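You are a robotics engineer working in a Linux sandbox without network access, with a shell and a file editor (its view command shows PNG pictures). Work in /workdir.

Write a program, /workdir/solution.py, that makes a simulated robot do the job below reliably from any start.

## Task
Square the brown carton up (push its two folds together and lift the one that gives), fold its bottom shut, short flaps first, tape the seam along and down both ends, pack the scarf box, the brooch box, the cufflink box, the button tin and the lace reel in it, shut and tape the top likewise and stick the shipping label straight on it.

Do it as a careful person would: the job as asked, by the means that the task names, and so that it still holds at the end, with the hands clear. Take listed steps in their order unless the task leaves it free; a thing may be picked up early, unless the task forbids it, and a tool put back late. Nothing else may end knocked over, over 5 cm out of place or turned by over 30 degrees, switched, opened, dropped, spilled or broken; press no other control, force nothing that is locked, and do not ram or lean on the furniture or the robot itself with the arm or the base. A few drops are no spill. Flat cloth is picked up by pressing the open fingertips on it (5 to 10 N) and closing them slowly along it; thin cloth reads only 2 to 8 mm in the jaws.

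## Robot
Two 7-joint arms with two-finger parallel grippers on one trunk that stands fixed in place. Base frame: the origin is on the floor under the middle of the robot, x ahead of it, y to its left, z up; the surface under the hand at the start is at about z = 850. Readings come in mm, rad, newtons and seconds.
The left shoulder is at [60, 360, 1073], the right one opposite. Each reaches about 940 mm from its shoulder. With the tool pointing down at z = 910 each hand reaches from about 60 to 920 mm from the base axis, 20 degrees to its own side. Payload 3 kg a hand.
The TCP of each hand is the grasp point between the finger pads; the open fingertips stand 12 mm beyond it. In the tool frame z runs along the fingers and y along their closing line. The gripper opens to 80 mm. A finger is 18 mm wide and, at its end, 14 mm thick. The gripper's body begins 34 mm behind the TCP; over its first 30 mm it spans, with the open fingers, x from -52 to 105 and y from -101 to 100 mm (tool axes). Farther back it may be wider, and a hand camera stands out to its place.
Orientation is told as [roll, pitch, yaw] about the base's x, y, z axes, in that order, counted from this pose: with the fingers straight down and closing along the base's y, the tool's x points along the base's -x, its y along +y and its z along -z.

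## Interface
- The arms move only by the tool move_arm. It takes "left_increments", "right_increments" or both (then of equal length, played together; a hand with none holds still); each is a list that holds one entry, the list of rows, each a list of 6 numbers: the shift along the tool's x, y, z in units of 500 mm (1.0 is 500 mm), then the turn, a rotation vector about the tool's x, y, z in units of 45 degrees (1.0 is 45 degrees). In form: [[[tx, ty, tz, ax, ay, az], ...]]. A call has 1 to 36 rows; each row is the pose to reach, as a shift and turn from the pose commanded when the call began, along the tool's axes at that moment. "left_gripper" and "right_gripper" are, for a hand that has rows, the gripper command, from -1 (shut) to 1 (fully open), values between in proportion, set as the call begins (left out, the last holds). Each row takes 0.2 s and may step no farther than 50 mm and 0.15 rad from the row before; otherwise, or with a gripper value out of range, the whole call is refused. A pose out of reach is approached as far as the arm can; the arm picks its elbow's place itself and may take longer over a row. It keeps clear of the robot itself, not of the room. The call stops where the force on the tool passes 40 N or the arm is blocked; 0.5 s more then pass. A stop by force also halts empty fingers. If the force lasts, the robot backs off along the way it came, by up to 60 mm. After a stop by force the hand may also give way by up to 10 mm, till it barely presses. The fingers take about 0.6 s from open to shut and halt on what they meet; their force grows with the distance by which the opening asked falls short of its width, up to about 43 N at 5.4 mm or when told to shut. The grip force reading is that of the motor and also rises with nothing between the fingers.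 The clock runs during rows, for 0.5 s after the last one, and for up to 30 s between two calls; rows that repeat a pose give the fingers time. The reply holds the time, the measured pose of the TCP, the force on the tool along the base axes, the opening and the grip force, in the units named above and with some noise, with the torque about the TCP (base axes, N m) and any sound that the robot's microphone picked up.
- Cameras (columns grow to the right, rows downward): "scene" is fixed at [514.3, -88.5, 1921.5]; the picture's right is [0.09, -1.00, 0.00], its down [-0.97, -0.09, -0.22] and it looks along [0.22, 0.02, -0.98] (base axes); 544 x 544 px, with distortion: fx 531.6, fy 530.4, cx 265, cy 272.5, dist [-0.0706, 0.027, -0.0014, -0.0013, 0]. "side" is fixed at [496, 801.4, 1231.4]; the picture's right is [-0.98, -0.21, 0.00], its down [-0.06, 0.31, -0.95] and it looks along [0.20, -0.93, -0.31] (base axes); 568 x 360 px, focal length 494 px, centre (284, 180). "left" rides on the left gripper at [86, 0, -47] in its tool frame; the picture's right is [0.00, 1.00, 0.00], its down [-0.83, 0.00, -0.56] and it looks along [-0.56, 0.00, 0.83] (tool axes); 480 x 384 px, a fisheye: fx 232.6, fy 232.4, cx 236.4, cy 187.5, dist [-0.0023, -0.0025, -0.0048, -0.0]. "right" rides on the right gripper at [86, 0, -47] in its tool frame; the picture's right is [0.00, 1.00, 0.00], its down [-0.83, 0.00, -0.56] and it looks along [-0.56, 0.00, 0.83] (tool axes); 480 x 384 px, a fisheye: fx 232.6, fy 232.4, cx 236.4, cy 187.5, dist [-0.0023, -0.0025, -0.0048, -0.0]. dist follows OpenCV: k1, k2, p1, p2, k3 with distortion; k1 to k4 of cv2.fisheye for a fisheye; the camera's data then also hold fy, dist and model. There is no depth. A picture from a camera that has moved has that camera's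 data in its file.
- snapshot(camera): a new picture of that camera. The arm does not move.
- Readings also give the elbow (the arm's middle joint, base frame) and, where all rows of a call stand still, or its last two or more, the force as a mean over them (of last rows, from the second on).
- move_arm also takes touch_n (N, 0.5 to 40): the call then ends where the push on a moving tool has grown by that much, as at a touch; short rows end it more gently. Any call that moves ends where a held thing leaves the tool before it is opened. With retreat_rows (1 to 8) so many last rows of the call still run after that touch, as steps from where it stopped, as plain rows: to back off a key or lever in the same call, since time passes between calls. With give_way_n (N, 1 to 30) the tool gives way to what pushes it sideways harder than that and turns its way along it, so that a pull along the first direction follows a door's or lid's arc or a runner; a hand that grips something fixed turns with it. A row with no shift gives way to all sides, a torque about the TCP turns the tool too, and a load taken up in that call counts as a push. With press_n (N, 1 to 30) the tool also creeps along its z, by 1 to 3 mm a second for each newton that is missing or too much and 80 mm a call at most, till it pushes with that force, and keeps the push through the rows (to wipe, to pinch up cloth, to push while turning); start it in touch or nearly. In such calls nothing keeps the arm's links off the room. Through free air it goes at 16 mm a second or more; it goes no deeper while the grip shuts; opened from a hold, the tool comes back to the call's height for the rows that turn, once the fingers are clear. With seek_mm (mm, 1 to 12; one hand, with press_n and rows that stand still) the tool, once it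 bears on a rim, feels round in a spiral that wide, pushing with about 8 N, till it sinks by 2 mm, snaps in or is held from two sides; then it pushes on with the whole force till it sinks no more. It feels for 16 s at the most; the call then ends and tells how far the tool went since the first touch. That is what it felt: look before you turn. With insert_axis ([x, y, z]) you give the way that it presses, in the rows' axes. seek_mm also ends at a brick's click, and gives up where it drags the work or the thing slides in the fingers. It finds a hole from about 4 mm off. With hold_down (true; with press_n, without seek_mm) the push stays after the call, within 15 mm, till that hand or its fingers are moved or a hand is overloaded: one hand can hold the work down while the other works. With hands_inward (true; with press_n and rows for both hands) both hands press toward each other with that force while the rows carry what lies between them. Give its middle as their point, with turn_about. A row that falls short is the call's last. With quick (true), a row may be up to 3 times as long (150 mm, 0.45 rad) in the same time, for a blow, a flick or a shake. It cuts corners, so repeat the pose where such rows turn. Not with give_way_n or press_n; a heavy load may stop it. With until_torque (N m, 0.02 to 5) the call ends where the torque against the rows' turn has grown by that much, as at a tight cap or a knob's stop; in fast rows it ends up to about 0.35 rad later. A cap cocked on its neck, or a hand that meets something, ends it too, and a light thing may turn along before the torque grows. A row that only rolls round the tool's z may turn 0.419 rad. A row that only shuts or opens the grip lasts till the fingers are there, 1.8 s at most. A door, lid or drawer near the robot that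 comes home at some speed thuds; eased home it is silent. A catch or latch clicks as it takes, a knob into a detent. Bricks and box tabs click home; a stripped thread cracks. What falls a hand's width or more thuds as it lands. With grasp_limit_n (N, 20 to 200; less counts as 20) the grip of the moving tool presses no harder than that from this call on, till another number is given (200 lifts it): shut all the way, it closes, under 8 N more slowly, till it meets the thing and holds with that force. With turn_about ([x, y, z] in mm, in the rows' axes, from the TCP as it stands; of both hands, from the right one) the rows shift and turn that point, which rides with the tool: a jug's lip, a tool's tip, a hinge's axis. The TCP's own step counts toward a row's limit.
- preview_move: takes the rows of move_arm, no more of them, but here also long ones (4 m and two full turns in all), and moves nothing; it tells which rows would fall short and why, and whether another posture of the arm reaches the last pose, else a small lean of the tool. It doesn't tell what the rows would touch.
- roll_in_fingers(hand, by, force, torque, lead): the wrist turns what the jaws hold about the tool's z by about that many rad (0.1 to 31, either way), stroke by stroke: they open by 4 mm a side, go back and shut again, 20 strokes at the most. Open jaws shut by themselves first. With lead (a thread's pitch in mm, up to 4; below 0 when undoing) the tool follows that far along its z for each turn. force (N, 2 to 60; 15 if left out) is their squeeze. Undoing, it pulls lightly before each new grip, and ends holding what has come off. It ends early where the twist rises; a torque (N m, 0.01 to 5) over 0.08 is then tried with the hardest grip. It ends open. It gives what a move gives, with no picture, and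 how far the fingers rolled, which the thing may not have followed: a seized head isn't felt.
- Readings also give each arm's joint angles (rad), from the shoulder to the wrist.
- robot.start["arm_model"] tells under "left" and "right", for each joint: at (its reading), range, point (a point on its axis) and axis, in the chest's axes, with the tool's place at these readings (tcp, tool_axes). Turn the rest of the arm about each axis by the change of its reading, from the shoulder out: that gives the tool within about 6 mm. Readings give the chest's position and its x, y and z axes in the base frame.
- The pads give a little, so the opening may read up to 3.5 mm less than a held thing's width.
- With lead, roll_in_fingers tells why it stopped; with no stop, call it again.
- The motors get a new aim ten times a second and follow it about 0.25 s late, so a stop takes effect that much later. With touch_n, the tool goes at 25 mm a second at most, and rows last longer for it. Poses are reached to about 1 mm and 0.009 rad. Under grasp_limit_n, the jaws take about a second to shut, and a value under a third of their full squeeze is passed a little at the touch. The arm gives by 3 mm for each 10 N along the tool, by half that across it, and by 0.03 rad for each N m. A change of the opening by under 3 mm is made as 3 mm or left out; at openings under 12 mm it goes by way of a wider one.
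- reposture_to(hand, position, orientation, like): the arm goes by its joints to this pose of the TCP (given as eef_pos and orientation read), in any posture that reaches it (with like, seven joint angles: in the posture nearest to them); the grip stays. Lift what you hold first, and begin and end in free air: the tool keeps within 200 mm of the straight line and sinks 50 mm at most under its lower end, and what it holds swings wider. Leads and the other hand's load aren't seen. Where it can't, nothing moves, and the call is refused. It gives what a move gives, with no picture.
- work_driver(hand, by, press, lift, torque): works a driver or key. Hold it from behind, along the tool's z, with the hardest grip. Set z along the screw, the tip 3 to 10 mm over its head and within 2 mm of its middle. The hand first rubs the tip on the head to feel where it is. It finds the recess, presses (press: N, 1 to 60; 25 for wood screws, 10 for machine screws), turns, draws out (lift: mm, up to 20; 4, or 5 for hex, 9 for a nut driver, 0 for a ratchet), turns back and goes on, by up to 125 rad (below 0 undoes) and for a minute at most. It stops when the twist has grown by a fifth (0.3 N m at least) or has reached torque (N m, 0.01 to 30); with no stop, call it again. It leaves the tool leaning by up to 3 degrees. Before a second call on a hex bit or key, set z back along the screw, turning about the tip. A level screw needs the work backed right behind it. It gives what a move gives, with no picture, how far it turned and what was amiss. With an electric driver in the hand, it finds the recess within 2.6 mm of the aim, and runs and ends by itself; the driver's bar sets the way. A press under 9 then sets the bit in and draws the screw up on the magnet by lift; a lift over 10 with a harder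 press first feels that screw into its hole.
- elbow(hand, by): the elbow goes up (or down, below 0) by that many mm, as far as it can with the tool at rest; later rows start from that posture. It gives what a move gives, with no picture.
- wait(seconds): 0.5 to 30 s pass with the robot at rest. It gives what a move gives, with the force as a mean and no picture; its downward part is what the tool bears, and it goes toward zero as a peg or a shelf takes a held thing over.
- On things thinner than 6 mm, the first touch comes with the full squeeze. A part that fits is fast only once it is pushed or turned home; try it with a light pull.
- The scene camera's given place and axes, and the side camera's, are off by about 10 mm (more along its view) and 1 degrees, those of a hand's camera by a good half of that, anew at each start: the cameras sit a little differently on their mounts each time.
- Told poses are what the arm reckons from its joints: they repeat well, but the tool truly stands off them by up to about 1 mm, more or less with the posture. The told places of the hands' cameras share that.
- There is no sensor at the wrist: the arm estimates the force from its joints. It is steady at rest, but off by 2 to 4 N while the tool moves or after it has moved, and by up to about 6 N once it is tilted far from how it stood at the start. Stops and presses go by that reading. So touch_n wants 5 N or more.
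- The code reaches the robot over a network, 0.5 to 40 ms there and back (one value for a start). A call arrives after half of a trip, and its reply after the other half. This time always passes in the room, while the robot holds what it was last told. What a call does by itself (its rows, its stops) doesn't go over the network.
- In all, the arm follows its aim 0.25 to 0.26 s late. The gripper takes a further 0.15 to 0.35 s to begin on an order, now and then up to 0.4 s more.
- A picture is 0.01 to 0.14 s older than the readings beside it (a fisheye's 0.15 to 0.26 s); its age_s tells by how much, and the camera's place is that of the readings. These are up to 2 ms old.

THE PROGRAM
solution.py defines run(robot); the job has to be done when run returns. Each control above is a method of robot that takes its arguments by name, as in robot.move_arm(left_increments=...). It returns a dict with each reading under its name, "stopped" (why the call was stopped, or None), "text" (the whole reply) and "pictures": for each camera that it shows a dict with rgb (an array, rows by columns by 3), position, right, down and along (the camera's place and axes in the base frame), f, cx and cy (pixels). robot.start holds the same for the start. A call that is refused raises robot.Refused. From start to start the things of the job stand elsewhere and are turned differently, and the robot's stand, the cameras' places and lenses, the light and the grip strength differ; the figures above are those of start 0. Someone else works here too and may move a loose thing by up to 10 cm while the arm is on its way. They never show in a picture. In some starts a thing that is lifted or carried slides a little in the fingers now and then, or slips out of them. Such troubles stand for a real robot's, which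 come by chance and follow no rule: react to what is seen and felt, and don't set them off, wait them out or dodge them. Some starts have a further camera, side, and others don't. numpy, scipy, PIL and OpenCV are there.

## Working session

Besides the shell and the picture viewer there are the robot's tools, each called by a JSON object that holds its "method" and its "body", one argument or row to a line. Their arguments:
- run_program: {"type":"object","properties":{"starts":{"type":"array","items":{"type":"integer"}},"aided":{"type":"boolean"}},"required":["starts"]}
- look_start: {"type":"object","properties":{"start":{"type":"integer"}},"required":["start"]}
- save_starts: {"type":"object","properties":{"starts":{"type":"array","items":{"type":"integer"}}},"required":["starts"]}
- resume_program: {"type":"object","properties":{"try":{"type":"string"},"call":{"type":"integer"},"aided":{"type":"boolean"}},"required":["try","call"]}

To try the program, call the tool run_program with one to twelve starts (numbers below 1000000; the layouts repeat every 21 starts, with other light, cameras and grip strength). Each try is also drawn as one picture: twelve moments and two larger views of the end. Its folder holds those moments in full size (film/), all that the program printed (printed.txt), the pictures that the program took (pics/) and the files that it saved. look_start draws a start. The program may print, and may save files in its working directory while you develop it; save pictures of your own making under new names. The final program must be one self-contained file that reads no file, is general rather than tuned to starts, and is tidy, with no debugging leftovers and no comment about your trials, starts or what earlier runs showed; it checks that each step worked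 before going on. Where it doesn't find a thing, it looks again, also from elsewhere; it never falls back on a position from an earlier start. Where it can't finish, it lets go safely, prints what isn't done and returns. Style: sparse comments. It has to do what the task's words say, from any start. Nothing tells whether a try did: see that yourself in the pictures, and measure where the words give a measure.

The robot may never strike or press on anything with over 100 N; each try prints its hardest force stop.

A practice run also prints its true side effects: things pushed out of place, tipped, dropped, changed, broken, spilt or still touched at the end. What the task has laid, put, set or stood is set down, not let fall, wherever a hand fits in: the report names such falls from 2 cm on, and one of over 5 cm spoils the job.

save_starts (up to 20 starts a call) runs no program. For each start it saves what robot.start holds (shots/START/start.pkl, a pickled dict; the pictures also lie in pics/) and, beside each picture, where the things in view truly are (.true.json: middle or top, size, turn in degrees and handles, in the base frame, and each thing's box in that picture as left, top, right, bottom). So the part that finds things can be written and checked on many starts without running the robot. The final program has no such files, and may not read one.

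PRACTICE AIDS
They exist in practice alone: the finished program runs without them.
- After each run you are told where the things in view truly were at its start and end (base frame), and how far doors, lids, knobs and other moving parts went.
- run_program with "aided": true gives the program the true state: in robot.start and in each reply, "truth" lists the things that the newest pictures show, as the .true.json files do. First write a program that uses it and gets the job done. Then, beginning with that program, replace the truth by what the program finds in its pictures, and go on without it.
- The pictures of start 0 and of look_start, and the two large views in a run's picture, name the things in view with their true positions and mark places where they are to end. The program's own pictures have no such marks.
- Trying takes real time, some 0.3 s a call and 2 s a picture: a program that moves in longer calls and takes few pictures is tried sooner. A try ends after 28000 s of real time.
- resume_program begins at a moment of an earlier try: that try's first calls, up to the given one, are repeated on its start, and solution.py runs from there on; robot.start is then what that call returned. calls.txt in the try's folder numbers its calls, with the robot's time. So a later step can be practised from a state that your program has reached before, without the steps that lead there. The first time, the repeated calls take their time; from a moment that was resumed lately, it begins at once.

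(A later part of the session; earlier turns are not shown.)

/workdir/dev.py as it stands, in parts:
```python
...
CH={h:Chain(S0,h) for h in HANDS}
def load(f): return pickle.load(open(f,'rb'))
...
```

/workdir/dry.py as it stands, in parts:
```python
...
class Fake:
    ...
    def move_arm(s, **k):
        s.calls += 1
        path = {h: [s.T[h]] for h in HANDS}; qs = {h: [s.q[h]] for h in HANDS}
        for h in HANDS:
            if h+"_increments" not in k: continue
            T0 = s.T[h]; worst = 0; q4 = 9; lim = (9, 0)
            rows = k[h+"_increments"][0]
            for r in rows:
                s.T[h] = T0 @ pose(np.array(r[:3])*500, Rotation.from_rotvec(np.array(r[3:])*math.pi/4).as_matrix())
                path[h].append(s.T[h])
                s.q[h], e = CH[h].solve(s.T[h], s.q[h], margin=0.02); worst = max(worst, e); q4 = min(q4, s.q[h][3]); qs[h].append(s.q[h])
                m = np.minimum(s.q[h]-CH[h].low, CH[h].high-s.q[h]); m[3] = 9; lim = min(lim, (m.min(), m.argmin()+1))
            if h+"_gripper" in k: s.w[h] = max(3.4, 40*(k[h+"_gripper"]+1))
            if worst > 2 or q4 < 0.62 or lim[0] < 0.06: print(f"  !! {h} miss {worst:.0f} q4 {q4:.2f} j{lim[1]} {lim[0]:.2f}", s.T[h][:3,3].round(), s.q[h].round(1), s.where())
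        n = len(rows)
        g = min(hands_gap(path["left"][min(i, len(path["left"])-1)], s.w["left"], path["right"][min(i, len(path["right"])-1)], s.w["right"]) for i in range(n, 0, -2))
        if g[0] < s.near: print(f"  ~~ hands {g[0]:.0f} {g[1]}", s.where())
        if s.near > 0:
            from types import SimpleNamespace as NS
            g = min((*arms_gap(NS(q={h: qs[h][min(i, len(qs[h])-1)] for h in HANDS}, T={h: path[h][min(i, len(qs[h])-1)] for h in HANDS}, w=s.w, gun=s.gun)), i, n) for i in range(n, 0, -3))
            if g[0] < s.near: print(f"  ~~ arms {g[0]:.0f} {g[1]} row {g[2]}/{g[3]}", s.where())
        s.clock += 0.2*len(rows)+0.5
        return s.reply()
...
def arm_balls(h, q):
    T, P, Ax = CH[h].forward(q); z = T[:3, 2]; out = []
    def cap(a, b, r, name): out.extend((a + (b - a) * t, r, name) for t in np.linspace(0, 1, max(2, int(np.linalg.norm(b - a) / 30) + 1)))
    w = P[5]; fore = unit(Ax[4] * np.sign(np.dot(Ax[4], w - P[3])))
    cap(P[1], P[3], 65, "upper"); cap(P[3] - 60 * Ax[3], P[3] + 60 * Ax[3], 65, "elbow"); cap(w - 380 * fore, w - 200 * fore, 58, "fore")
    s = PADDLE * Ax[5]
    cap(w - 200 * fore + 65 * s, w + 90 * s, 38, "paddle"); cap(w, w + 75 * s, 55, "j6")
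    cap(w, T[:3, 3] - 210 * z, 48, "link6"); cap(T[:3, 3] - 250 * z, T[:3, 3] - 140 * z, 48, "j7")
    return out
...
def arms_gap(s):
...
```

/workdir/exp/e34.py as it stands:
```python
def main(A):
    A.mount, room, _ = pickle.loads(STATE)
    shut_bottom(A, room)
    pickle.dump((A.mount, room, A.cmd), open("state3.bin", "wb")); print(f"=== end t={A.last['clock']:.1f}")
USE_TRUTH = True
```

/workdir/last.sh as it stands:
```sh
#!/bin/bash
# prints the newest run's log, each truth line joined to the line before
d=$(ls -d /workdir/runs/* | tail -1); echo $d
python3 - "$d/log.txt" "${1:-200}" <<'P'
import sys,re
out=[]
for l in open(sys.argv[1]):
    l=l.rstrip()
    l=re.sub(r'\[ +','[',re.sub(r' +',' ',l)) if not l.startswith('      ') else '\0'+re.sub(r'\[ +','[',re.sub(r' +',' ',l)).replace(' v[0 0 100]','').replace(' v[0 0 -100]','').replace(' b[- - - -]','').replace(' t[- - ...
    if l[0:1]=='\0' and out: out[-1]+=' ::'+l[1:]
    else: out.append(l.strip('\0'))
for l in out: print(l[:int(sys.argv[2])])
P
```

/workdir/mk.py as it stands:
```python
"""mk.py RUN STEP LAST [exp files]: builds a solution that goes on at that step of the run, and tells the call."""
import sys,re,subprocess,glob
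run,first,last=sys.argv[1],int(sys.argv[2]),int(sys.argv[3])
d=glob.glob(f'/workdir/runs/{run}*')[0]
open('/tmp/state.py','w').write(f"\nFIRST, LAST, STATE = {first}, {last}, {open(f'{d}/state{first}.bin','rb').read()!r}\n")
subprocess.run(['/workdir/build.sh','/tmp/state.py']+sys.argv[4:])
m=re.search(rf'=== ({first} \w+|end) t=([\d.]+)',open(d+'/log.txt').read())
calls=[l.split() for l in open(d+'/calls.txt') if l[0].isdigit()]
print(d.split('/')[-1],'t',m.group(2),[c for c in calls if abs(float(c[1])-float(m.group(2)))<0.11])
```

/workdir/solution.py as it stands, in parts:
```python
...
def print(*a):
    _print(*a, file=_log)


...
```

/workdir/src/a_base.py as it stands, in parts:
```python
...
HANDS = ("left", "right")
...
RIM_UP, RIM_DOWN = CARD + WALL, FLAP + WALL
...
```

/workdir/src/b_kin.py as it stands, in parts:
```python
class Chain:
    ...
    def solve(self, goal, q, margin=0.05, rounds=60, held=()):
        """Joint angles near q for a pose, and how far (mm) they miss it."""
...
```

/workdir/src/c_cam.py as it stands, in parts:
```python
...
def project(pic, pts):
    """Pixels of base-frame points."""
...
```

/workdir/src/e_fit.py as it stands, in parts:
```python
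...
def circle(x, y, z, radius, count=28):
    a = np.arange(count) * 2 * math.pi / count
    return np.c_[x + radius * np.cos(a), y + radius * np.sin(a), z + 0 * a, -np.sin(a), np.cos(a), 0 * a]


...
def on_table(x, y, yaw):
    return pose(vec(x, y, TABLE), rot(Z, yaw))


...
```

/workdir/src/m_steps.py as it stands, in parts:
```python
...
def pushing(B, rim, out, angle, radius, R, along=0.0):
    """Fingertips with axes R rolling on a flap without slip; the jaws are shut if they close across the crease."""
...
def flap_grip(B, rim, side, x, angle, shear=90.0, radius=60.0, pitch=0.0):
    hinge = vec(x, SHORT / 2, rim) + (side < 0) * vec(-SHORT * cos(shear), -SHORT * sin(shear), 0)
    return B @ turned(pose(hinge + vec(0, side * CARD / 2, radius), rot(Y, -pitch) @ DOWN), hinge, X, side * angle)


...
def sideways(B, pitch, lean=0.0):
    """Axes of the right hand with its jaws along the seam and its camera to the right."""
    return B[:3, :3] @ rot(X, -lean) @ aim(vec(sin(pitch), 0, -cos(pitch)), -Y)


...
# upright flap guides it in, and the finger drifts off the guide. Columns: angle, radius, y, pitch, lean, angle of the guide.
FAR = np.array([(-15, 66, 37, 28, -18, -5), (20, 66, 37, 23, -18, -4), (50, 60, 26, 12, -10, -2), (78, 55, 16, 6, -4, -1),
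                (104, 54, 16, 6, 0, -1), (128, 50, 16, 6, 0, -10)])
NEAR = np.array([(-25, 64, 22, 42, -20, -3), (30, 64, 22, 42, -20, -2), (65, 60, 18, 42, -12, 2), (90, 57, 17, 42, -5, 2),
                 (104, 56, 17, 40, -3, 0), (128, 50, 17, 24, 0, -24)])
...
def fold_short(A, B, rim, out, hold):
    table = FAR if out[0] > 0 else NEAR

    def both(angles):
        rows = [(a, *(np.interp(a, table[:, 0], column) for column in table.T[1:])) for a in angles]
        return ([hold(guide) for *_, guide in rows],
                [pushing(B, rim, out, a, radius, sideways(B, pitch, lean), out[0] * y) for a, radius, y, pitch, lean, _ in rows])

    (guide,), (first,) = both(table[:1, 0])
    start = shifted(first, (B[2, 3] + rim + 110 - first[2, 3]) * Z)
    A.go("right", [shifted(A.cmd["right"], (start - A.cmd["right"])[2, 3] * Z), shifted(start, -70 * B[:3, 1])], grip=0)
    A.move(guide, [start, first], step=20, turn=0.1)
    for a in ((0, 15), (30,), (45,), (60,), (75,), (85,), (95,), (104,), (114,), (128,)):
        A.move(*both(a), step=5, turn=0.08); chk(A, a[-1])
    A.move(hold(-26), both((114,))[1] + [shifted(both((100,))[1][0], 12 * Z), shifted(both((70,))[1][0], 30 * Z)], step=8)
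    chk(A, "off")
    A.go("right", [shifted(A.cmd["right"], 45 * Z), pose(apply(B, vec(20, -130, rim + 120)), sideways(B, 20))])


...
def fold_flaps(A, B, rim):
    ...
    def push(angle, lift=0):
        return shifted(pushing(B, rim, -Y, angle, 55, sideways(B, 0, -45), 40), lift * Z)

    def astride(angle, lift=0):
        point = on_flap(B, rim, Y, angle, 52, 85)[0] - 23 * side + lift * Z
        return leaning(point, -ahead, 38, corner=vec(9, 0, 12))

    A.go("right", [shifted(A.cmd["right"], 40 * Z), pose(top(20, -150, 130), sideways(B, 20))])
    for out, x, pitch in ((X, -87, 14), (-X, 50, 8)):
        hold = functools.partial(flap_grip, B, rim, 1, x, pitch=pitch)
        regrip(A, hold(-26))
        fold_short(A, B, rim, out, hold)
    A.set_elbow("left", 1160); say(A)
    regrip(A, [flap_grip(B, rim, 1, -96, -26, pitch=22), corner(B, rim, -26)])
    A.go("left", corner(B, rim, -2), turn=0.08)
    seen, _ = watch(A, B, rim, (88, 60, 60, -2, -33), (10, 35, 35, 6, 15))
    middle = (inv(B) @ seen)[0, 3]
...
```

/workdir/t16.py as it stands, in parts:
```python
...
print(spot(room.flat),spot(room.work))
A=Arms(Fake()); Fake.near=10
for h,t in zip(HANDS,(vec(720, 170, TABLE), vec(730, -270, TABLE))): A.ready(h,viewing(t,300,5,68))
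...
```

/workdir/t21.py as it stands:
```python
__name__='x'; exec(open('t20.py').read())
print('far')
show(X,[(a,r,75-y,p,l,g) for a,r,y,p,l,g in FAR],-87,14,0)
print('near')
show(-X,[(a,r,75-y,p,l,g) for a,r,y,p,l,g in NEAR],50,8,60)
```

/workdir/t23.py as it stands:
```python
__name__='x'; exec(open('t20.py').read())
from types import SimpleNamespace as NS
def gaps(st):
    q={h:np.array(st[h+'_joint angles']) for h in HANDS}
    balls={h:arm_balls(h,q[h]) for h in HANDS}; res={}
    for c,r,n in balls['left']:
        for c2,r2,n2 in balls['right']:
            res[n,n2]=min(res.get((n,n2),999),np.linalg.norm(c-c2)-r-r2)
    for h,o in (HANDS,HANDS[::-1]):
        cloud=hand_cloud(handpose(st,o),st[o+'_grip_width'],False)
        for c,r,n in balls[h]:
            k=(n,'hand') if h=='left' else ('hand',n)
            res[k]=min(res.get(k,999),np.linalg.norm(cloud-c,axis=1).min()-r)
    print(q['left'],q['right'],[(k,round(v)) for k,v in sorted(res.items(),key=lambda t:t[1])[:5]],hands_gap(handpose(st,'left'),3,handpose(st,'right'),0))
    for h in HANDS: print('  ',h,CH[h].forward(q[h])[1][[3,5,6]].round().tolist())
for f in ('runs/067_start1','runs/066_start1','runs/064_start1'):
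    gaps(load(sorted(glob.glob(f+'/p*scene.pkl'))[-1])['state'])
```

{"method": "resume_program", "body": {
  "try": "067_start1",
  "call": 77
}}

```text
start 1: the program ran to its end; ended at 167 s after 13 calls; force stops 0; side effects: pc carton back bottom is still touched; pc carton right bottom is still touched; picture: runs/068_start1/film.png
truly, at the start (base frame, mm): brown carton middle [735.0, -85.0, 852.0], turned -106.0 degrees; scarf box middle [646.0, 304.0, 872.0], turned 36.0 degrees; brown carton inside top [692.0, -73.0, 928.0], turned -106.0 degrees; brooch box middle [657.0, 207.0, 871.0], turned 36.0 degrees; cufflink box middle [735.0, 264.0, 873.0], turned 36.0 degrees; button tin middle [706.0, 140.0, 873.0], turned 36.0 degrees; lace reel middle [784.0, 197.0, 873.0], turned 36.0 degrees; shipping label middle [871.0, -428.0, 925.0], turned -84.0 degrees; brown carton back bottom flap middle [608.0, -204.0, 861.0], turned to 0.0 degrees (shut 90.0, open 0.0); brown carton back wall middle [693.0, -229.0, 861.0], turned to 178.0 degrees (shut 90.0, open 0.0); brown carton right bottom flap middle [602.0, -239.0, 854.0], turned to -0.0 degrees (shut 90.0, open 0.0); brown carton right wall middle [684.0, -263.0, 854.0], turned to 2.0 degrees (shut 90.0, open 0.0); brown carton front bottom flap middle [650.0, -60.0, 852.0], turned to 0.0 degrees (shut 90.0, open 0.0); brown carton back top flap middle [779.0, -254.0, 861.0], turned to 0.0 degrees (shut 90.0, open 0.0); brown carton left bottom flap middle [664.0, -28.0, 858.0], turned to 0.0 degrees (shut 90.0, open 0.0); brown carton right top flap middle [765.0, -286.0, 854.0], turned to -0.0 degrees (shut 90.0, open 0.0)
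truly, at the end (base frame, mm): brown carton middle [646.0, -132.0, 977.0], turned -13.0 degrees; scarf box middle [646.0, 304.0, 872.0], turned 36.0 degrees; brown carton inside top [664.0, -57.0, 1021.0], turned -13.0 degrees; brooch box middle [657.0, 207.0, 871.0], turned 36.0 degrees; cufflink box middle [735.0, 264.0, 873.0], turned 36.0 degrees; button tin middle [706.0, 140.0, 873.0], turned 36.0 degrees; lace reel middle [784.0, 197.0, 873.0], turned 36.0 degrees; shipping label middle [871.0, -428.0, 925.0], turned -84.0 degrees; brown carton right bottom flap middle [740.0, -73.0, 1028.0], turned to 82.4 degrees (shut 90.0, open 0.0); brown carton back bottom flap middle [689.0, 18.0, 1065.0], turned to -3.2 degrees (shut 90.0, open 0.0); brown carton left bottom flap middle [558.0, -32.0, 1062.0], turned to -0.5 degrees (shut 90.0, open 0.0); brown carton right wall middle [776.0, -83.0, 976.0], turned to 87.2 degrees (shut 90.0, open 0.0); brown carton back wall middle [688.0, 16.0, 977.0], turned to 92.8 degrees (shut 90.0, open 0.0); brown carton left wall middle [559.0, -32.0, 977.0], turned to 87.2 degrees (shut 90.0, open 0.0); brown carton front bottom flap middle [642.0, -152.0, 1059.0], turned to -33.3 degrees (shut 90.0, open 0.0); brown carton right top flap middle [776.0, -84.0, 892.0], turned to -0.0 degrees (shut 90.0, open 0.0)
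truly, parts that move: brown carton back bottom flap turns from 90 (shut) to 0 (open) degrees: 0 at the start, -33.2 to 0 on the way, -3.2 at the end; brown carton back wall turns from 90 (shut) to 0 (open) degrees: 178 at the start, 92.8 to 178 on the way, 92.8 at the end; brown carton right bottom flap turns from 90 (shut) to 0 (open) degrees: -0 at the start, -0 to 82.4 on the way, 82.4 at the end; brown carton right wall turns from 90 (shut) to 0 (open) degrees: 2 at the start, 2 to 87.2 on the way, 87.2 at the end; brown carton front bottom flap turns from 90 (shut) to 0 (open) degrees: 0 at the start, -33.5 to 0 on the way, -33.3 at the end; brown carton back top flap turns from 90 (shut) to 0 (open) degrees: 0 at the start, -0.1 to 0.4 on the way, 0.3 at the end; brown carton left bottom flap turns from 90 (shut) to 0 (open) degrees: 0 at the start, -0.5 to 0 on the way, -0.5 at the end; brown carton right top flap turns from 90 (shut) to 0 (open) degrees: -0 at the start, -0 to -0 on the way, -0 at the end
```

```bash
cd /workdir && ./last.sh 400
```

```text
/workdir/runs/068_start1
[54.5 16.4 197. ]
down right hand would fall short: row 2, 3, 4, 5, 6, 7, 8, 9, 10, 11, 12, 13, 14, 15, 16, 17, 18, 19, 20 (row 2: the arm would meet the other arm; short by 4.0 mm and 0.0 rad; no clear posture reaches the last pose from here; it does with the tool turned by [0.209, 0.14, 0.035] rad about the base axes)
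back right hand would fall short: row 2, 3, 4, 5, 6, 7, 8, 9, 10, 11, 12, 13, 14, 15, 16, 17, 18, 19, 20 (row 2: the arm would meet the other arm; short by 4.0 mm and 0.0 rad; no clear posture reaches the last pose from here; it does with the tool turned by [0.209, 0.14, 0.035] rad about the base axes)
left right hand would fall short: row 2, 3, 4, 5, 6, 7, 8, 9, 10, 11, 12, 13, 14, 15, 16, 17, 18, 19, 20 (row 2: the arm would meet the other arm; short by 3.0 mm and 0.0 rad; no clear posture reaches the last pose from here; it does with the tool turned by [0.506, -0.105, 0.052] rad about the base axes)
right every row is in reach
up every row is in reach
x+20 down right hand would fall short: row 12, 13, 14, 15, 16, 17, 18, 19, 20, 21, 22, 23, 24, 25, 26, 27, 28, 29, 30 (row 12: the arm would meet the other arm; short by 3.0 mm and 0.0 rad; no clear posture reaches the last pose from here; it does with the tool turned by [0.209, 0.14, 0.035] rad about the base axes)
y-20 down right hand would fall short: row 16, 17, 18, 19, 20, 21, 22, 23, 24, 25, 26, 27, 28, 29, 30 (row 16: the arm would meet the other arm; short by 4.0 mm and 0.0 rad; no clear posture reaches the last pose from here; it does with the tool turned by [0.209, 0.14, 0.035] rad about the base axes)
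y-40 down every row is in reach
up20 back every row is in reach
up40 back every row is in reach
x+20 dn40 back right hand would fall short: row 1, 2, 3, 4, 5, 6, 7, 8, 9, 10, 11, 12, 13, 14, 15, 16, 17, 18, 19, 20, 21, 22, 23, 24, 25, 26, 27, 28, 29, 30 (row 1: the arm would meet the other arm; short by 45.0 mm and 0.0 rad; no clear posture reaches the last pose from here; it does with the tool turned by [0.209, 0.14, 0.035] rad about th
y-40 back every row is in reach
y-80 back every row is in reach
```

View /workdir/runs/067_start1/film/10_167s.png

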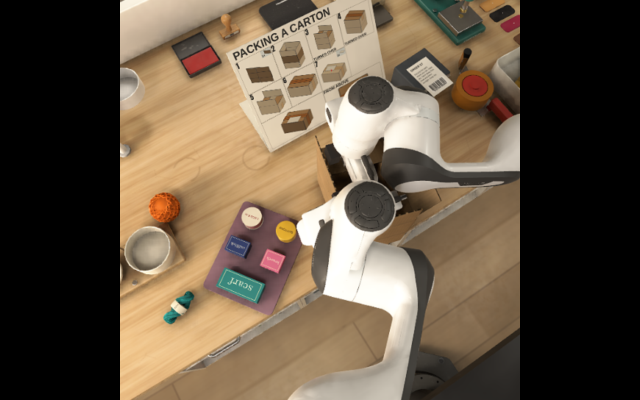

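```bash
cd /workdir && cat > t24.py <<'E'
exec(open('t23.py').read().split("for f in (")[0])
d=load('runs/067_start1/p01_scene.pkl'); st=d['state']; pic=d['pic']
im=cv2.resize(pic['rgb'][:,:,::-1],None,fx=2,fy=2,interpolation=cv2.INTER_CUBIC)
for h in HANDS:
    for c,r,n in arm_balls(h,np.array(st[h+'_joint angles'])):
        p=project(pic,c)*2; rr=2*r*pic['f']/np.linalg.norm(c-pic['position'])
        cv2.circle(im,tuple(p.astype(int)),int(rr) if n in('j6','paddle') else 3,{'j6':(0,0,255),'paddle':(0,255,0)}.get(n,(255,0,0)),1)
cv2.imwrite('v/a.png',im[250:900,100:900])
PADDLE=1; gaps(st)
E
python3 t24.py
```

```text
[-0.5   0.27  1.11  1.93 -0.39  0.88  0.59] [-0.33  1.37  1.73  1.25 -1.49  1.7  -0.44] [(('hand', 'j6'), 4), (('hand', 'paddle'), 14), (('j7', 'j6'), 33), (('j7', 'paddle'), 39), (('link6', 'j6'), 49)] (np.float64(22.965565976069065), 'bar/bar')
   left [[199.0, 352.0, 1368.0], [498.0, 118.0, 1266.0], [583.0, 48.0, 1181.0]]
   right [[377.0, -382.0, 1150.0], [659.0, -125.0, 1244.0], [722.0, -50.0, 1145.0]]
```

View /workdir/v/a.png

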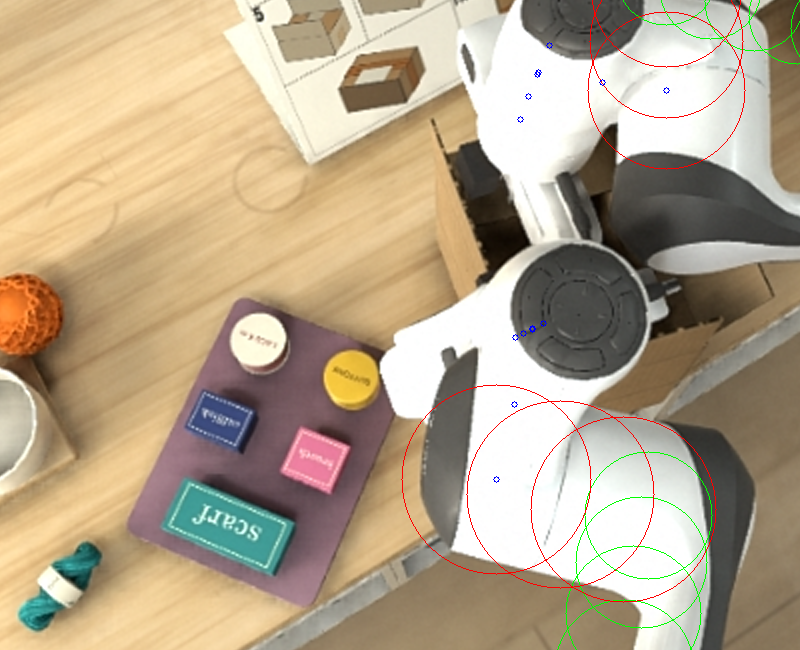

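```bash
cd /workdir && sed -i 's/s = PADDLE \* Ax\[5\]/s = (-1 if h == "left" else 1) * Ax[5]/' dry.py
sed -i 's/Fake.near=10/Fake.near=18/' t16.py
python3 - <<'E'
s=open('/workdir/src/m_steps.py').read()
s=s.replace('(78, 55, 16, 6, -4, -1),\n                (104, 54, 16, 6, 0, -1), (128, 50, 16, 6, 0, -10)]','(78, 55, 16, 6, -8, -1),\n                (104, 54, 16, 6, -7, -1), (128, 50, 16, 6, 0, -26)]')
s=s.replace('((X, -87, 14), (-X, 50, 8))','((X, -86, 30), (-X, 50, 8))')
open('/workdir/src/m_steps.py','w').write(s)
E
sed -i 's/-87,14/-86,30/' t21.py; python3 t21.py | head -7; python3 t16.py 1 551 -543 2>&1 | cut -c1-150; python3 t16.py 2 585 -426 | grep -v '^\[' | cut -c1-150
```

```text
far
-15 [141.  32.  89.] [] 76 black/bar ['f2/nearF 7']
20 [94. 32. 88.] [] 44 black/bar ['f2/nearF 7']
50 [67. 23. 61.] [] 35 black/bar ['f2/nearF 6']
78 [56. 14. 27.] ['cam/rightF 8'] 33 bar/bar ['f2/nearF 6']
104 [55. 15.  0.] ['cam/rightF -2'] 32 bar/bar ['f2/nearF 6']
128 [ 64.  16. -13.] ['cam/rightF 0'] 58 f2/bar []
[700.   -83.15 -90.  ] [676.   -53.15 -11.  ]
== open_carton 6.9 1
  ~~ hands 17 bar/bar overshear:141:A.move(*zip(*[(flap_grip(B, RIM_DOWN, 1, 0, f), flap_grip(B,
== shut_bottom 102.49999999999999 33
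[-1.   0.3  1.5  2.3 -0.2  0.2  0.5] [ 0.   0.   0.3  1.9 -0.2  0.9 -1. ]
  ~~ arms 13 right j6/hand row 10/10 fold_short:194:A.move(*both(a), step=5, turn=0.08); chk(A, a[-1])
  ~~ arms 14 right j6/hand row 1/4 fold_short:194:A.move(*both(a), step=5, turn=0.08); chk(A, a[-1])
  ~~ arms 14 right j6/hand row 4/4 fold_short:194:A.move(*both(a), step=5, turn=0.08); chk(A, a[-1])
  ~~ arms 11 right j6/hand row 4/4 fold_short:194:A.move(*both(a), step=5, turn=0.08); chk(A, a[-1])
  ~~ arms 11 right j6/hand row 4/4 fold_short:194:A.move(*both(a), step=5, turn=0.08); chk(A, a[-1])
  ~~ arms 7 right j6/hand row 3/3 fold_short:194:A.move(*both(a), step=5, turn=0.08); chk(A, a[-1])
  ~~ arms -0 right j6/hand row 3/3 fold_short:194:A.move(*both(a), step=5, turn=0.08); chk(A, a[-1])
  ~~ arms -4 right j6/hand row 2/2 fold_short:194:A.move(*both(a), step=5, turn=0.08); chk(A, a[-1])
  ~~ arms -12 right j6/hand row 3/3 fold_short:194:A.move(*both(a), step=5, turn=0.08); chk(A, a[-1])
  ~~ arms -11 right j6/hand row 1/4 fold_short:194:A.move(*both(a), step=5, turn=0.08); chk(A, a[-1])
  ~~ arms 9 right j6/hand row 3/12 fold_short:195:A.move(hold(-26), both((114,))[1] + [shifted(both((100,))[1]
[-0.3  0.8  1.   1.4 -0.2  1.   0.3] [ 0.   0.1  0.3  1.9 -0.2  0.9 -0.9]
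  ~~ hands 18 cam/black fold_short:194:A.move(*both(a), step=5, turn=0.08); chk(A, a[-1])
[-0.5  1.3  1.6  1.3 -1.   1.3  0.7] [-0.6  0.1  1.   1.9 -0.3  0.9 -0.9]
[-1.1  1.1  1.7  2.3 -1.9  0.7  1.7] [-0.6  0.1  1.   1.9 -0.3  0.9 -0.9]
  ~~ hands 16 bar/bar fold_flaps:233:A.go("right", press(-20, 55, 15))
  ~~ hands 14 bar/bar fold_flaps:234:A.go("right", [press(-12, 42, 15), press(-3, 27, 15)], step=
  ~~ hands 14 bar/bar fold_flaps:235:A.go("right", [press(2, 15, 5), press(2, 8)], step=5); chk(A
  ~~ hands 9 black/bar fold_flaps:237:A.go("left", [corner(B, rim, 20), corner(B, rim, 42)], turn=
[-0.4  0.6  1.4  2.1 -1.7  1.4  1.1] [-0.3  0.6  0.9  1.6 -0.5  1.3 -0.7]
  ~~ hands 11 black/bar fold_flaps:238:A.go("right", [press(0, 80), pose(top(30, -150, 100), sidewa
== tape_bottom 199.79999999999998 88
== turn_up 299.7 129
  ~~ hands 15 bar/wrist take_flaps:126:A.move(*[shifted(T, 45 * Z) for T in grips], grips={"left": 
  ~~ hands 15 bar/wrist take_flaps:127:A.move(*grips, step=15, hold=1)
  ~~ hands 15 bar/wrist take_flaps:128:A.move(*grips, grips={"left": 0, "right": 0}, hold=3); chk(A
== fill 357.20000000000016 150
== shut_top 461.70000000000016 195
[-0.6  0.3  1.1  2.3  0.2  0.   0.2] [-0.2  0.1  0.5  2.  -0.3  0.7 -0.9]
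  ~~ arms 14 right j6/hand row 10/10 fold_short:194:A.move(*both(a), step=5, turn=0.08); chk(A, a[-1])
  ~~ arms 15 right j6/hand row 1/4 fold_short:194:A.move(*both(a), step=5, turn=0.08); chk(A, a[-1])
  ~~ arms 16 right j6/hand row 4/4 fold_short:194:A.move(*both(a), step=5, turn=0.08); chk(A, a[-1])
  ~~ arms 8 right j6/hand row 3/3 fold_short:194:A.move(*both(a), step=5, turn=0.08); chk(A, a[-1])
  ~~ arms -1 right j6/hand row 3/3 fold_short:194:A.move(*both(a), step=5, turn=0.08); chk(A, a[-1])
  ~~ arms -5 right j6/hand row 2/2 fold_short:194:A.move(*both(a), step=5, turn=0.08); chk(A, a[-1])
  ~~ arms -8 right j6/hand row 3/3 fold_short:194:A.move(*both(a), step=5, turn=0.08); chk(A, a[-1])
  ~~ arms -6 right j6/hand row 1/4 fold_short:194:A.move(*both(a), step=5, turn=0.08); chk(A, a[-1])
  ~~ arms 16 right j6/hand row 3/12 fold_short:195:A.move(hold(-26), both((114,))[1] + [shifted(both((100,))[1]
[-0.1  0.7  0.6  1.5  0.   0.9  0.2] [-0.2  0.1  0.5  2.  -0.3  0.7 -0.8]
  ~~ arms 16 left j6/hand row 5/8 fold_short:192:A.move(guide, [start, first], step=20, turn=0.1)
  ~~ hands 18 cam/black fold_short:194:A.move(*both(a), step=5, turn=0.08); chk(A, a[-1])
[-0.5  1.2  1.4  1.4 -0.9  1.1  0.6] [-2.1 -0.2  2.4  2.  -0.1  0.7 -1. ]
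[-1.   0.8  1.4  2.2 -2.1  0.4  2. ] [-2.1 -0.2  2.4  2.  -0.1  0.7 -1. ]
  ~~ hands 16 bar/bar fold_flaps:233:A.go("right", press(-20, 55, 15))
  ~~ hands 14 bar/bar fold_flaps:234:A.go("right", [press(-12, 42, 15), press(-3, 27, 15)], step=
  ~~ arms 8 right j6/hand row 8/8 fold_flaps:234:A.go("right", [press(-12, 42, 15), press(-3, 27, 15)], step=
  ~~ hands 14 bar/bar fold_flaps:235:A.go("right", [press(2, 15, 5), press(2, 8)], step=5); chk(A
  ~~ hands 9 black/bar fold_flaps:237:A.go("left", [corner(B, rim, 20), corner(B, rim, 42)], turn=
  ~~ arms 18 left j7/j6 row 7/10 fold_flaps:237:A.go("left", [corner(B, rim, 20), corner(B, rim, 42)], turn=
[-0.2  0.5  1.1  2.1 -1.7  1.3  1.3] [-2.2 -0.5  2.6  1.7  0.2  1.  -1.1]
  ~~ hands 11 black/bar fold_flaps:238:A.go("right", [press(0, 80), pose(top(30, -150, 100), sidewa
== tape_top 573.2000000000003 256
== label 673.8000000000002 298
== open_carton 6.9 1
  ~~ hands 17 bar/bar overshear:141:A.move(*zip(*[(flap_grip(B, RIM_DOWN, 1, 0, f), flap_grip(B,
== shut_bottom 99.09999999999998 33
  ~~ arms 13 right j6/hand row 10/10 fold_short:194:A.move(*both(a), step=5, turn=0.08); chk(A, a[-1])
  ~~ arms 14 right j6/hand row 1/4 fold_short:194:A.move(*both(a), step=5, turn=0.08); chk(A, a[-1])
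  ~~ arms 16 right j6/hand row 4/4 fold_short:194:A.move(*both(a), step=5, turn=0.08); chk(A, a[-1])
  ~~ arms 13 right j6/hand row 4/4 fold_short:194:A.move(*both(a), step=5, turn=0.08); chk(A, a[-1])
  ~~ arms 12 right j6/hand row 4/4 fold_short:194:A.move(*both(a), step=5, turn=0.08); chk(A, a[-1])
  ~~ arms 8 right j6/hand row 3/3 fold_short:194:A.move(*both(a), step=5, turn=0.08); chk(A, a[-1])
  ~~ arms -0 right j6/hand row 3/3 fold_short:194:A.move(*both(a), step=5, turn=0.08); chk(A, a[-1])
  ~~ arms -4 right j6/hand row 2/2 fold_short:194:A.move(*both(a), step=5, turn=0.08); chk(A, a[-1])
  ~~ arms -12 right j6/hand row 3/3 fold_short:194:A.move(*both(a), step=5, turn=0.08); chk(A, a[-1])
  ~~ arms -11 right j6/hand row 1/4 fold_short:194:A.move(*both(a), step=5, turn=0.08); chk(A, a[-1])
  ~~ arms 9 right j6/hand row 3/12 fold_short:195:A.move(hold(-26), both((114,))[1] + [shifted(both((100,))[1]
  ~~ hands 18 cam/black fold_short:194:A.move(*both(a), step=5, turn=0.08); chk(A, a[-1])
  ~~ arms 17 left paddle/hand row 3/3 fold_short:194:A.move(*both(a), step=5, turn=0.08); chk(A, a[-1])
  ~~ arms 16 left paddle/hand row 2/2 fold_short:194:A.move(*both(a), step=5, turn=0.08); chk(A, a[-1])
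  ~~ arms 16 left paddle/hand row 2/2 fold_short:194:A.move(*both(a), step=5, turn=0.08); chk(A, a[-1])
  ~~ hands 16 bar/bar fold_flaps:233:A.go("right", press(-20, 55, 15))
  ~~ hands 14 bar/bar fold_flaps:234:A.go("right", [press(-12, 42, 15), press(-3, 27, 15)], step=
  ~~ hands 14 bar/bar fold_flaps:235:A.go("right", [press(2, 15, 5), press(2, 8)], step=5); chk(A
  ~~ hands 9 black/bar fold_flaps:237:A.go("left", [corner(B, rim, 20), corner(B, rim, 42)], turn=
  ~~ hands 11 black/bar fold_flaps:238:A.go("right", [press(0, 80), pose(top(30, -150, 100), sidewa
== tape_bottom 196.39999999999998 88
== turn_up 295.8999999999999 129
  ~~ hands 15 bar/wrist take_flaps:126:A.move(*[shifted(T, 45 * Z) for T in grips], grips={"left": 
  ~~ hands 15 bar/wrist take_flaps:127:A.move(*grips, step=15, hold=1)
  ~~ hands 15 bar/wrist take_flaps:128:A.move(*grips, grips={"left": 0, "right": 0}, hold=3); chk(A
== fill 353.80000000000007 150
== shut_top 481.7 199
  ~~ arms 14 right j6/hand row 10/10 fold_short:194:A.move(*both(a), step=5, turn=0.08); chk(A, a[-1])
  ~~ arms 15 right j6/hand row 1/4 fold_short:194:A.move(*both(a), step=5, turn=0.08); chk(A, a[-1])
  ~~ arms 16 right j6/hand row 4/4 fold_short:194:A.move(*both(a), step=5, turn=0.08); chk(A, a[-1])
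  ~~ arms 8 right j6/hand row 3/3 fold_short:194:A.move(*both(a), step=5, turn=0.08); chk(A, a[-1])
  ~~ arms -1 right j6/hand row 3/3 fold_short:194:A.move(*both(a), step=5, turn=0.08); chk(A, a[-1])
  ~~ arms -5 right j6/hand row 2/2 fold_short:194:A.move(*both(a), step=5, turn=0.08); chk(A, a[-1])
  ~~ arms -8 right j6/hand row 3/3 fold_short:194:A.move(*both(a), step=5, turn=0.08); chk(A, a[-1])
  ~~ arms -6 right j6/hand row 1/4 fold_short:194:A.move(*both(a), step=5, turn=0.08); chk(A, a[-1])
  ~~ arms 17 right j6/hand row 3/12 fold_short:195:A.move(hold(-26), both((114,))[1] + [shifted(both((100,))[1]
  ~~ arms 16 left j6/hand row 5/8 fold_short:192:A.move(guide, [start, first], step=20, turn=0.1)
  ~~ hands 18 cam/black fold_short:194:A.move(*both(a), step=5, turn=0.08); chk(A, a[-1])
  ~~ hands 16 bar/bar fold_flaps:233:A.go("right", press(-20, 55, 15))
  ~~ hands 14 bar/bar fold_flaps:234:A.go("right", [press(-12, 42, 15), press(-3, 27, 15)], step=
  ~~ hands 14 bar/bar fold_flaps:235:A.go("right", [press(2, 15, 5), press(2, 8)], step=5); chk(A
  ~~ hands 9 black/bar fold_flaps:237:A.go("left", [corner(B, rim, 20), corner(B, rim, 42)], turn=
  ~~ hands 11 black/bar fold_flaps:238:A.go("right", [press(0, 80), pose(top(30, -150, 100), sidewa
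== tape_top 593.1999999999998 260
== label 693.3999999999996 302
```

```bash
cd /workdir && cat > t22.py <<'E'
__name__='x'; exec(open('t20.py').read())
from types import SimpleNamespace as NS
for (cx,cy),rim in (((676,-53),RIM_DOWN),((700,-40),RIM_DOWN),((645,-90),RIM_UP)):
  B=on_table(cx,cy,-11); print(cx,cy,rim)
  for x,p in ((-88,14),(-88,22)):
   for pi in (6,0,-6):
    for sh in (0.3,-0.2):
      res=[]
      for a,r,y,l,g in ((78,55,16,-8,-1),(100,54,16,-7,-1),(128,50,16,0,-26),(128,50,16,-3,-36)):
        L=flap_grip(B,rim,1,x,g,pitch=p); R=pushing(B,rim,X,a,r,sideways(B,pi,l),y)
        ql,e=CH['left'].solve(L,(-.5,.3,1.1,1.9,-.4,.9,.6),held=[0]); qr,e2=CH['right'].solve(R,(sh,.7,.5,1.2,-.4,1.3,-.8),held=[0])
        g=arms_gap(NS(q={'left':ql,'right':qr},T={'left':L,'right':R},w={'left':3,'right':0},gun=False)); res.append(f'{g[0]:.0f}/{qr[3]:.2f}'+('!' if e2>1 else ''))
      print('  ',x,p,'right pitch',pi,sh,res,ql[5].round(1),qr[4].round(1))
E
python3 t22.py
```

```text
676 -53 176.4
   -88 14 right pitch 6 0.3 ['-11/1.40', '-20/1.43', '-16/1.29', '9/1.34'] 0.7 -0.1
   -88 14 right pitch 6 -0.2 ['1/1.38', '-20/1.40', '12/1.25', '34/1.30'] 0.7 -0.8
   -88 14 right pitch 0 0.3 ['-5/1.27', '-11/1.30', '-0/1.14', '20/1.20'] 0.7 -0.1
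   -88 14 right pitch 0 -0.2 ['20/1.25', '2/1.27', '26/1.09', '45/1.16'] 0.7 -0.8
   -88 14 right pitch -6 0.3 ['12/1.12', '6/1.15', '21/0.94', '38/1.02'] 0.7 -0.0
   -88 14 right pitch -6 -0.2 ['37/1.09', '27/1.11', '57/0.96!', '65/0.97!'] 0.7 -1.2
   -88 22 right pitch 6 0.3 ['-4/1.40', '-12/1.43', '-12/1.29', '9/1.34'] 0.5 -0.1
   -88 22 right pitch 6 -0.2 ['8/1.38', '-12/1.40', '14/1.25', '35/1.30'] 0.5 -0.8
   -88 22 right pitch 0 0.3 ['10/1.27', '1/1.30', '7/1.14', '23/1.20'] 0.5 -0.1
   -88 22 right pitch 0 -0.2 ['29/1.25', '13/1.27', '30/1.09', '47/1.16'] 0.5 -0.8
   -88 22 right pitch -6 0.3 ['30/1.12', '22/1.15', '31/0.94', '43/1.02'] 0.5 -0.0
   -88 22 right pitch -6 -0.2 ['50/1.09', '39/1.11', '62/0.96!', '67/0.97!'] 0.5 -1.2
700 -40 176.4
   -88 14 right pitch 6 0.3 ['-9/1.22', '-21/1.25', '-16/1.08', '10/1.14'] 0.7 -0.2
   -88 14 right pitch 6 -0.2 ['3/1.18', '-18/1.21', '19/1.05!', '40/1.08'] 0.7 -1.2
   -88 14 right pitch 0 0.3 ['-3/1.06', '-9/1.09', '0/0.86', '21/0.95'] 0.7 -0.1
   -88 14 right pitch 0 -0.2 ['22/1.00', '5/1.03', '55/0.95!', '68/0.97!'] 0.7 -1.5
   -88 14 right pitch -6 0.3 ['14/0.82', '7/0.87', '19/0.52!', '40/0.57'] 0.7 -0.2
   -88 14 right pitch -6 -0.2 ['52/0.89!', '39/0.91!', '81/0.89!', '95/0.89!'] 0.7 -1.4
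   -88 22 right pitch 6 0.3 ['-3/1.22', '-12/1.25', '-12/1.08', '10/1.14'] 0.5 -0.2
   -88 22 right pitch 6 -0.2 ['10/1.18', '-9/1.21', '20/1.05!', '40/1.08'] 0.5 -1.2
   -88 22 right pitch 0 0.3 ['11/1.06', '2/1.09', '8/0.86', '24/0.95'] 0.5 -0.1
   -88 22 right pitch 0 -0.2 ['31/1.00', '16/1.03', '57/0.95!', '70/0.97!'] 0.5 -1.5
   -88 22 right pitch -6 0.3 ['32/0.82', '23/0.87', '28/0.52!', '44/0.57'] 0.5 -0.2
   -88 22 right pitch -6 -0.2 ['62/0.89!', '50/0.91!', '84/0.89!', '97/0.89!'] 0.5 -1.4
645 -90 104.9
   -88 14 right pitch 6 0.3 ['-18/1.71', '-20/1.72', '-19/1.62', '5/1.65'] 0.4 -0.1
   -88 14 right pitch 6 -0.2 ['0/1.70', '-22/1.71', '7/1.59', '30/1.62'] 0.4 -0.6
   -88 14 right pitch 0 0.3 ['-10/1.62', '-17/1.63', '-3/1.51', '17/1.55'] 0.4 -0.0
   -88 14 right pitch 0 -0.2 ['11/1.61', '1/1.61', '17/1.49', '37/1.53'] 0.4 -0.5
   -88 14 right pitch -6 0.3 ['9/1.50', '2/1.52', '19/1.39', '35/1.43'] 0.4 0.0
   -88 14 right pitch -6 -0.2 ['23/1.50', '18/1.51', '34/1.37', '52/1.41'] 0.4 -0.5
   -88 22 right pitch 6 0.3 ['-10/1.71', '-17/1.72', '-14/1.62', '6/1.65'] 0.2 -0.1
   -88 22 right pitch 6 -0.2 ['7/1.70', '-13/1.71', '10/1.59', '31/1.62'] 0.2 -0.6
   -88 22 right pitch 0 0.3 ['6/1.62', '-3/1.63', '5/1.51', '20/1.55'] 0.2 -0.0
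   -88 22 right pitch 0 -0.2 ['22/1.61', '12/1.61', '22/1.49', '39/1.53'] 0.2 -0.5
   -88 22 right pitch -6 0.3 ['29/1.50', '20/1.52', '30/1.39', '40/1.43'] 0.2 0.0
   -88 22 right pitch -6 -0.2 ['39/1.50', '32/1.51', '41/1.37', '54/1.41'] 0.2 -0.5
```

```bash
cd /workdir && python3 - <<'E'
import re
s=open('/workdir/src/m_steps.py').read()
a=s.index('FAR = np'); b=s.index('NEAR = np')
s=s[:a]+'''FAR = np.array([(-15, 66, 37, 28, -18, -5), (20, 66, 37, 22, -18, -4), (50, 60, 25, 8, -13, -2), (78, 55, 13, -2, -9, -1),
                (102, 54, 13, -2, -8, -1), (112, 53, 13, -1, -6, -22), (128, 50, 13, 3, -2, -36)])
'''+s[b:]
s=s.replace('((X, -86, 30), (-X, 50, 8))','((X, -88, 20), (-X, 50, 8))').replace('(95,), (104,), (114,)','(95,), (102,), (112,)').replace('both((114,))','both((112,))')
open('/workdir/src/m_steps.py','w').write(s)
E
sed -i 's/-86,30/-88,20/' t21.py; python3 t21.py | head -8; sed -i 's/if g\[0\] < s.near: print(f"  ~~ hands/if g[0] < s.near - 10: print(f"  ~~ hands/' dry.py; python3 t16.py 1 551 -543 2>&1 | cut -c1-110; python3 t16.py 2 585 -426 | grep -v '^\[' | cut -c1-110;  python3 mk.py 064 2 2 exp/e34.py
```

```text
far
-15 [141.  32.  89.] [] 69 black/bar ['f2/nearF 8']
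20 [94. 32. 88.] [] 39 black/bar ['f2/nearF 8']
50 [68. 22. 60.] [] 37 black/bar ['f2/nearF 8']
78 [58. 11. 25.] ['cam/rightF 3'] 41 bar/bar ['f2/nearF 8']
102 [57. 11.  3.] ['cam/rightF -1'] 41 bar/bar ['f2/nearF 8']
112 [59. 12. -3.] ['cam/rightF -1'] 49 bar/bar []
128 [ 65.  13. -12.] ['cam/rightF -2'] 71 bar/bar []
[700.   -83.15 -90.  ] [676.   -53.15 -11.  ]
== open_carton 6.9 1
== shut_bottom 102.49999999999999 33
[-1.   0.4  1.5  2.2 -0.2  0.5  0.4] [ 0.   0.   0.3  1.9 -0.2  0.9 -1. ]
  ~~ arms 6 right j6/hand row 6/6 fold_short:192:A.move(guide, [start, first], step=20, turn=0.1)
  ~~ arms 5 right j6/hand row 1/10 fold_short:194:A.move(*both(a), step=5, turn=0.08); chk(A, a[-1])
  ~~ arms 10 right j6/hand row 1/4 fold_short:194:A.move(*both(a), step=5, turn=0.08); chk(A, a[-1])
  ~~ arms 14 right j6/hand row 5/5 fold_short:194:A.move(*both(a), step=5, turn=0.08); chk(A, a[-1])
  ~~ arms 14 right j6/hand row 2/5 fold_short:194:A.move(*both(a), step=5, turn=0.08); chk(A, a[-1])
  ~~ arms 16 right j6/hand row 2/5 fold_short:194:A.move(*both(a), step=5, turn=0.08); chk(A, a[-1])
  ~~ arms 16 right j6/hand row 3/3 fold_short:194:A.move(*both(a), step=5, turn=0.08); chk(A, a[-1])
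  ~~ arms 13 right j6/hand row 2/2 fold_short:194:A.move(*both(a), step=5, turn=0.08); chk(A, a[-1])
  ~~ arms 12 right j6/hand row 1/1 fold_short:194:A.move(*both(a), step=5, turn=0.08); chk(A, a[-1])
  ~~ arms 9 right j6/hand row 2/5 fold_short:194:A.move(*both(a), step=5, turn=0.08); chk(A, a[-1])
  ~~ arms 17 right j6/hand row 1/4 fold_short:194:A.move(*both(a), step=5, turn=0.08); chk(A, a[-1])
[-0.3  0.8  1.   1.4 -0.3  1.   0.4] [ 0.   0.1  0.3  1.9 -0.2  0.9 -0.9]
[-0.5  1.3  1.6  1.3 -1.   1.3  0.7] [-0.7  0.1  1.   1.9 -0.4  0.9 -0.9]
[-1.1  1.1  1.7  2.3 -1.9  0.7  1.7] [-0.7  0.1  1.   1.9 -0.4  0.9 -0.9]
[-0.4  0.6  1.4  2.1 -1.7  1.4  1.1] [-0.4  0.6  0.9  1.6 -0.5  1.3 -0.7]
== tape_bottom 200.20000000000002 88
== turn_up 300.1 129
== fill 357.6000000000002 150
== shut_top 462.1000000000002 195
[-0.6  0.3  1.1  2.2  0.2  0.3  0.1] [-0.2  0.1  0.5  2.  -0.3  0.7 -0.9]
  ~~ arms 9 right j6/hand row 6/6 fold_short:192:A.move(guide, [start, first], step=20, turn=0.1)
  ~~ arms 8 right j6/hand row 7/10 fold_short:194:A.move(*both(a), step=5, turn=0.08); chk(A, a[-1])
  ~~ arms 10 right j6/hand row 1/4 fold_short:194:A.move(*both(a), step=5, turn=0.08); chk(A, a[-1])
  ~~ arms 17 right j6/hand row 1/1 fold_short:194:A.move(*both(a), step=5, turn=0.08); chk(A, a[-1])
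  ~~ arms 11 right j6/hand row 2/5 fold_short:194:A.move(*both(a), step=5, turn=0.08); chk(A, a[-1])
[-0.2  0.7  0.7  1.5 -0.   0.9  0.2] [-0.2  0.1  0.5  2.  -0.4  0.7 -0.8]
[-0.5  1.2  1.4  1.4 -0.9  1.1  0.6] [-2.1 -0.2  2.3  2.  -0.1  0.7 -1. ]
[-1.   0.8  1.4  2.2 -2.1  0.4  2. ] [-2.1 -0.2  2.3  2.  -0.1  0.7 -1. ]
  ~~ arms 8 right j6/hand row 8/8 fold_flaps:234:A.go("right", [press(-12, 42, 15), press(-3, 27, 15)], step=
  ~~ arms 18 left j7/j6 row 7/10 fold_flaps:237:A.go("left", [corner(B, rim, 20), corner(B, rim, 42)], turn=
[-0.2  0.5  1.1  2.1 -1.7  1.3  1.3] [-2.2 -0.5  2.5  1.7  0.2  1.  -1.1]
== tape_top 574.0000000000002 256
== label 674.6000000000001 298
== open_carton 6.9 1
== shut_bottom 99.09999999999998 33
  ~~ arms 6 right j6/hand row 6/6 fold_short:192:A.move(guide, [start, first], step=20, turn=0.1)
  ~~ arms 5 right j6/hand row 1/10 fold_short:194:A.move(*both(a), step=5, turn=0.08); chk(A, a[-1])
  ~~ arms 9 right j6/hand row 1/4 fold_short:194:A.move(*both(a), step=5, turn=0.08); chk(A, a[-1])
  ~~ arms 16 right j6/hand row 5/5 fold_short:194:A.move(*both(a), step=5, turn=0.08); chk(A, a[-1])
  ~~ arms 16 right j6/hand row 2/5 fold_short:194:A.move(*both(a), step=5, turn=0.08); chk(A, a[-1])
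  ~~ arms 18 right j6/hand row 2/5 fold_short:194:A.move(*both(a), step=5, turn=0.08); chk(A, a[-1])
  ~~ arms 18 right j6/hand row 3/3 fold_short:194:A.move(*both(a), step=5, turn=0.08); chk(A, a[-1])
  ~~ arms 15 right j6/hand row 2/2 fold_short:194:A.move(*both(a), step=5, turn=0.08); chk(A, a[-1])
  ~~ arms 13 right j6/hand row 1/1 fold_short:194:A.move(*both(a), step=5, turn=0.08); chk(A, a[-1])
  ~~ arms 9 right j6/hand row 2/5 fold_short:194:A.move(*both(a), step=5, turn=0.08); chk(A, a[-1])
  ~~ arms 18 right j6/hand row 1/4 fold_short:194:A.move(*both(a), step=5, turn=0.08); chk(A, a[-1])
  ~~ arms 18 left paddle/hand row 3/3 fold_short:194:A.move(*both(a), step=5, turn=0.08); chk(A, a[-1])
  ~~ arms 16 left paddle/hand row 2/2 fold_short:194:A.move(*both(a), step=5, turn=0.08); chk(A, a[-1])
  ~~ arms 16 left paddle/hand row 2/2 fold_short:194:A.move(*both(a), step=5, turn=0.08); chk(A, a[-1])
  ~~ arms 18 left paddle/hand row 2/2 fold_short:194:A.move(*both(a), step=5, turn=0.08); chk(A, a[-1])
== tape_bottom 196.8 88
== turn_up 296.29999999999995 129
== fill 354.2000000000001 150
== shut_top 482.1 199
  ~~ arms 9 right j6/hand row 6/6 fold_short:192:A.move(guide, [start, first], step=20, turn=0.1)
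  ~~ arms 8 right j6/hand row 7/10 fold_short:194:A.move(*both(a), step=5, turn=0.08); chk(A, a[-1])
  ~~ arms 10 right j6/hand row 1/4 fold_short:194:A.move(*both(a), step=5, turn=0.08); chk(A, a[-1])
  ~~ arms 17 right j6/hand row 1/1 fold_short:194:A.move(*both(a), step=5, turn=0.08); chk(A, a[-1])
  ~~ arms 11 right j6/hand row 2/5 fold_short:194:A.move(*both(a), step=5, turn=0.08); chk(A, a[-1])
  ~~ arms 17 left j6/hand row 5/8 fold_short:192:A.move(guide, [start, first], step=20, turn=0.1)
== tape_top 594.0 260
== label 694.1999999999998 302
064_start1 t 136.7 [['64', '136.7', 's', 'move_arm']]
```

```bash
cd /workdir && sed -i 's/(-15, 66, 37, 28, -18, -5), (20, 66, 37, 22, -18, -4), (50, 60, 25, 8, -13, -2)/(-15, 66, 37, 22, -20, -5), (20, 66, 37, 16, -20, -4), (50, 60, 25, 6, -14, -2)/' src/m_steps.py; python3 t16.py 2 585 -426 | grep -v '^\[' | cut -c1-110 | head -14;  python3 mk.py 064 2 2 exp/e34.py
```

```text
== open_carton 6.9 1
== shut_bottom 99.09999999999998 33
  ~~ arms 18 right j6/hand row 3/3 fold_short:194:A.move(*both(a), step=5, turn=0.08); chk(A, a[-1])
  ~~ arms 15 right j6/hand row 2/2 fold_short:194:A.move(*both(a), step=5, turn=0.08); chk(A, a[-1])
  ~~ arms 13 right j6/hand row 1/1 fold_short:194:A.move(*both(a), step=5, turn=0.08); chk(A, a[-1])
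  ~~ arms 9 right j6/hand row 2/5 fold_short:194:A.move(*both(a), step=5, turn=0.08); chk(A, a[-1])
  ~~ arms 17 right j6/hand row 1/4 fold_short:194:A.move(*both(a), step=5, turn=0.08); chk(A, a[-1])
  ~~ arms 18 left paddle/hand row 3/3 fold_short:194:A.move(*both(a), step=5, turn=0.08); chk(A, a[-1])
  ~~ arms 16 left paddle/hand row 2/2 fold_short:194:A.move(*both(a), step=5, turn=0.08); chk(A, a[-1])
  ~~ arms 16 left paddle/hand row 2/2 fold_short:194:A.move(*both(a), step=5, turn=0.08); chk(A, a[-1])
  ~~ arms 18 left paddle/hand row 2/2 fold_short:194:A.move(*both(a), step=5, turn=0.08); chk(A, a[-1])
== tape_bottom 197.00000000000003 88
== turn_up 296.5 129
== fill 354.40000000000015 150
064_start1 t 136.7 [['64', '136.7', 's', 'move_arm']]
```

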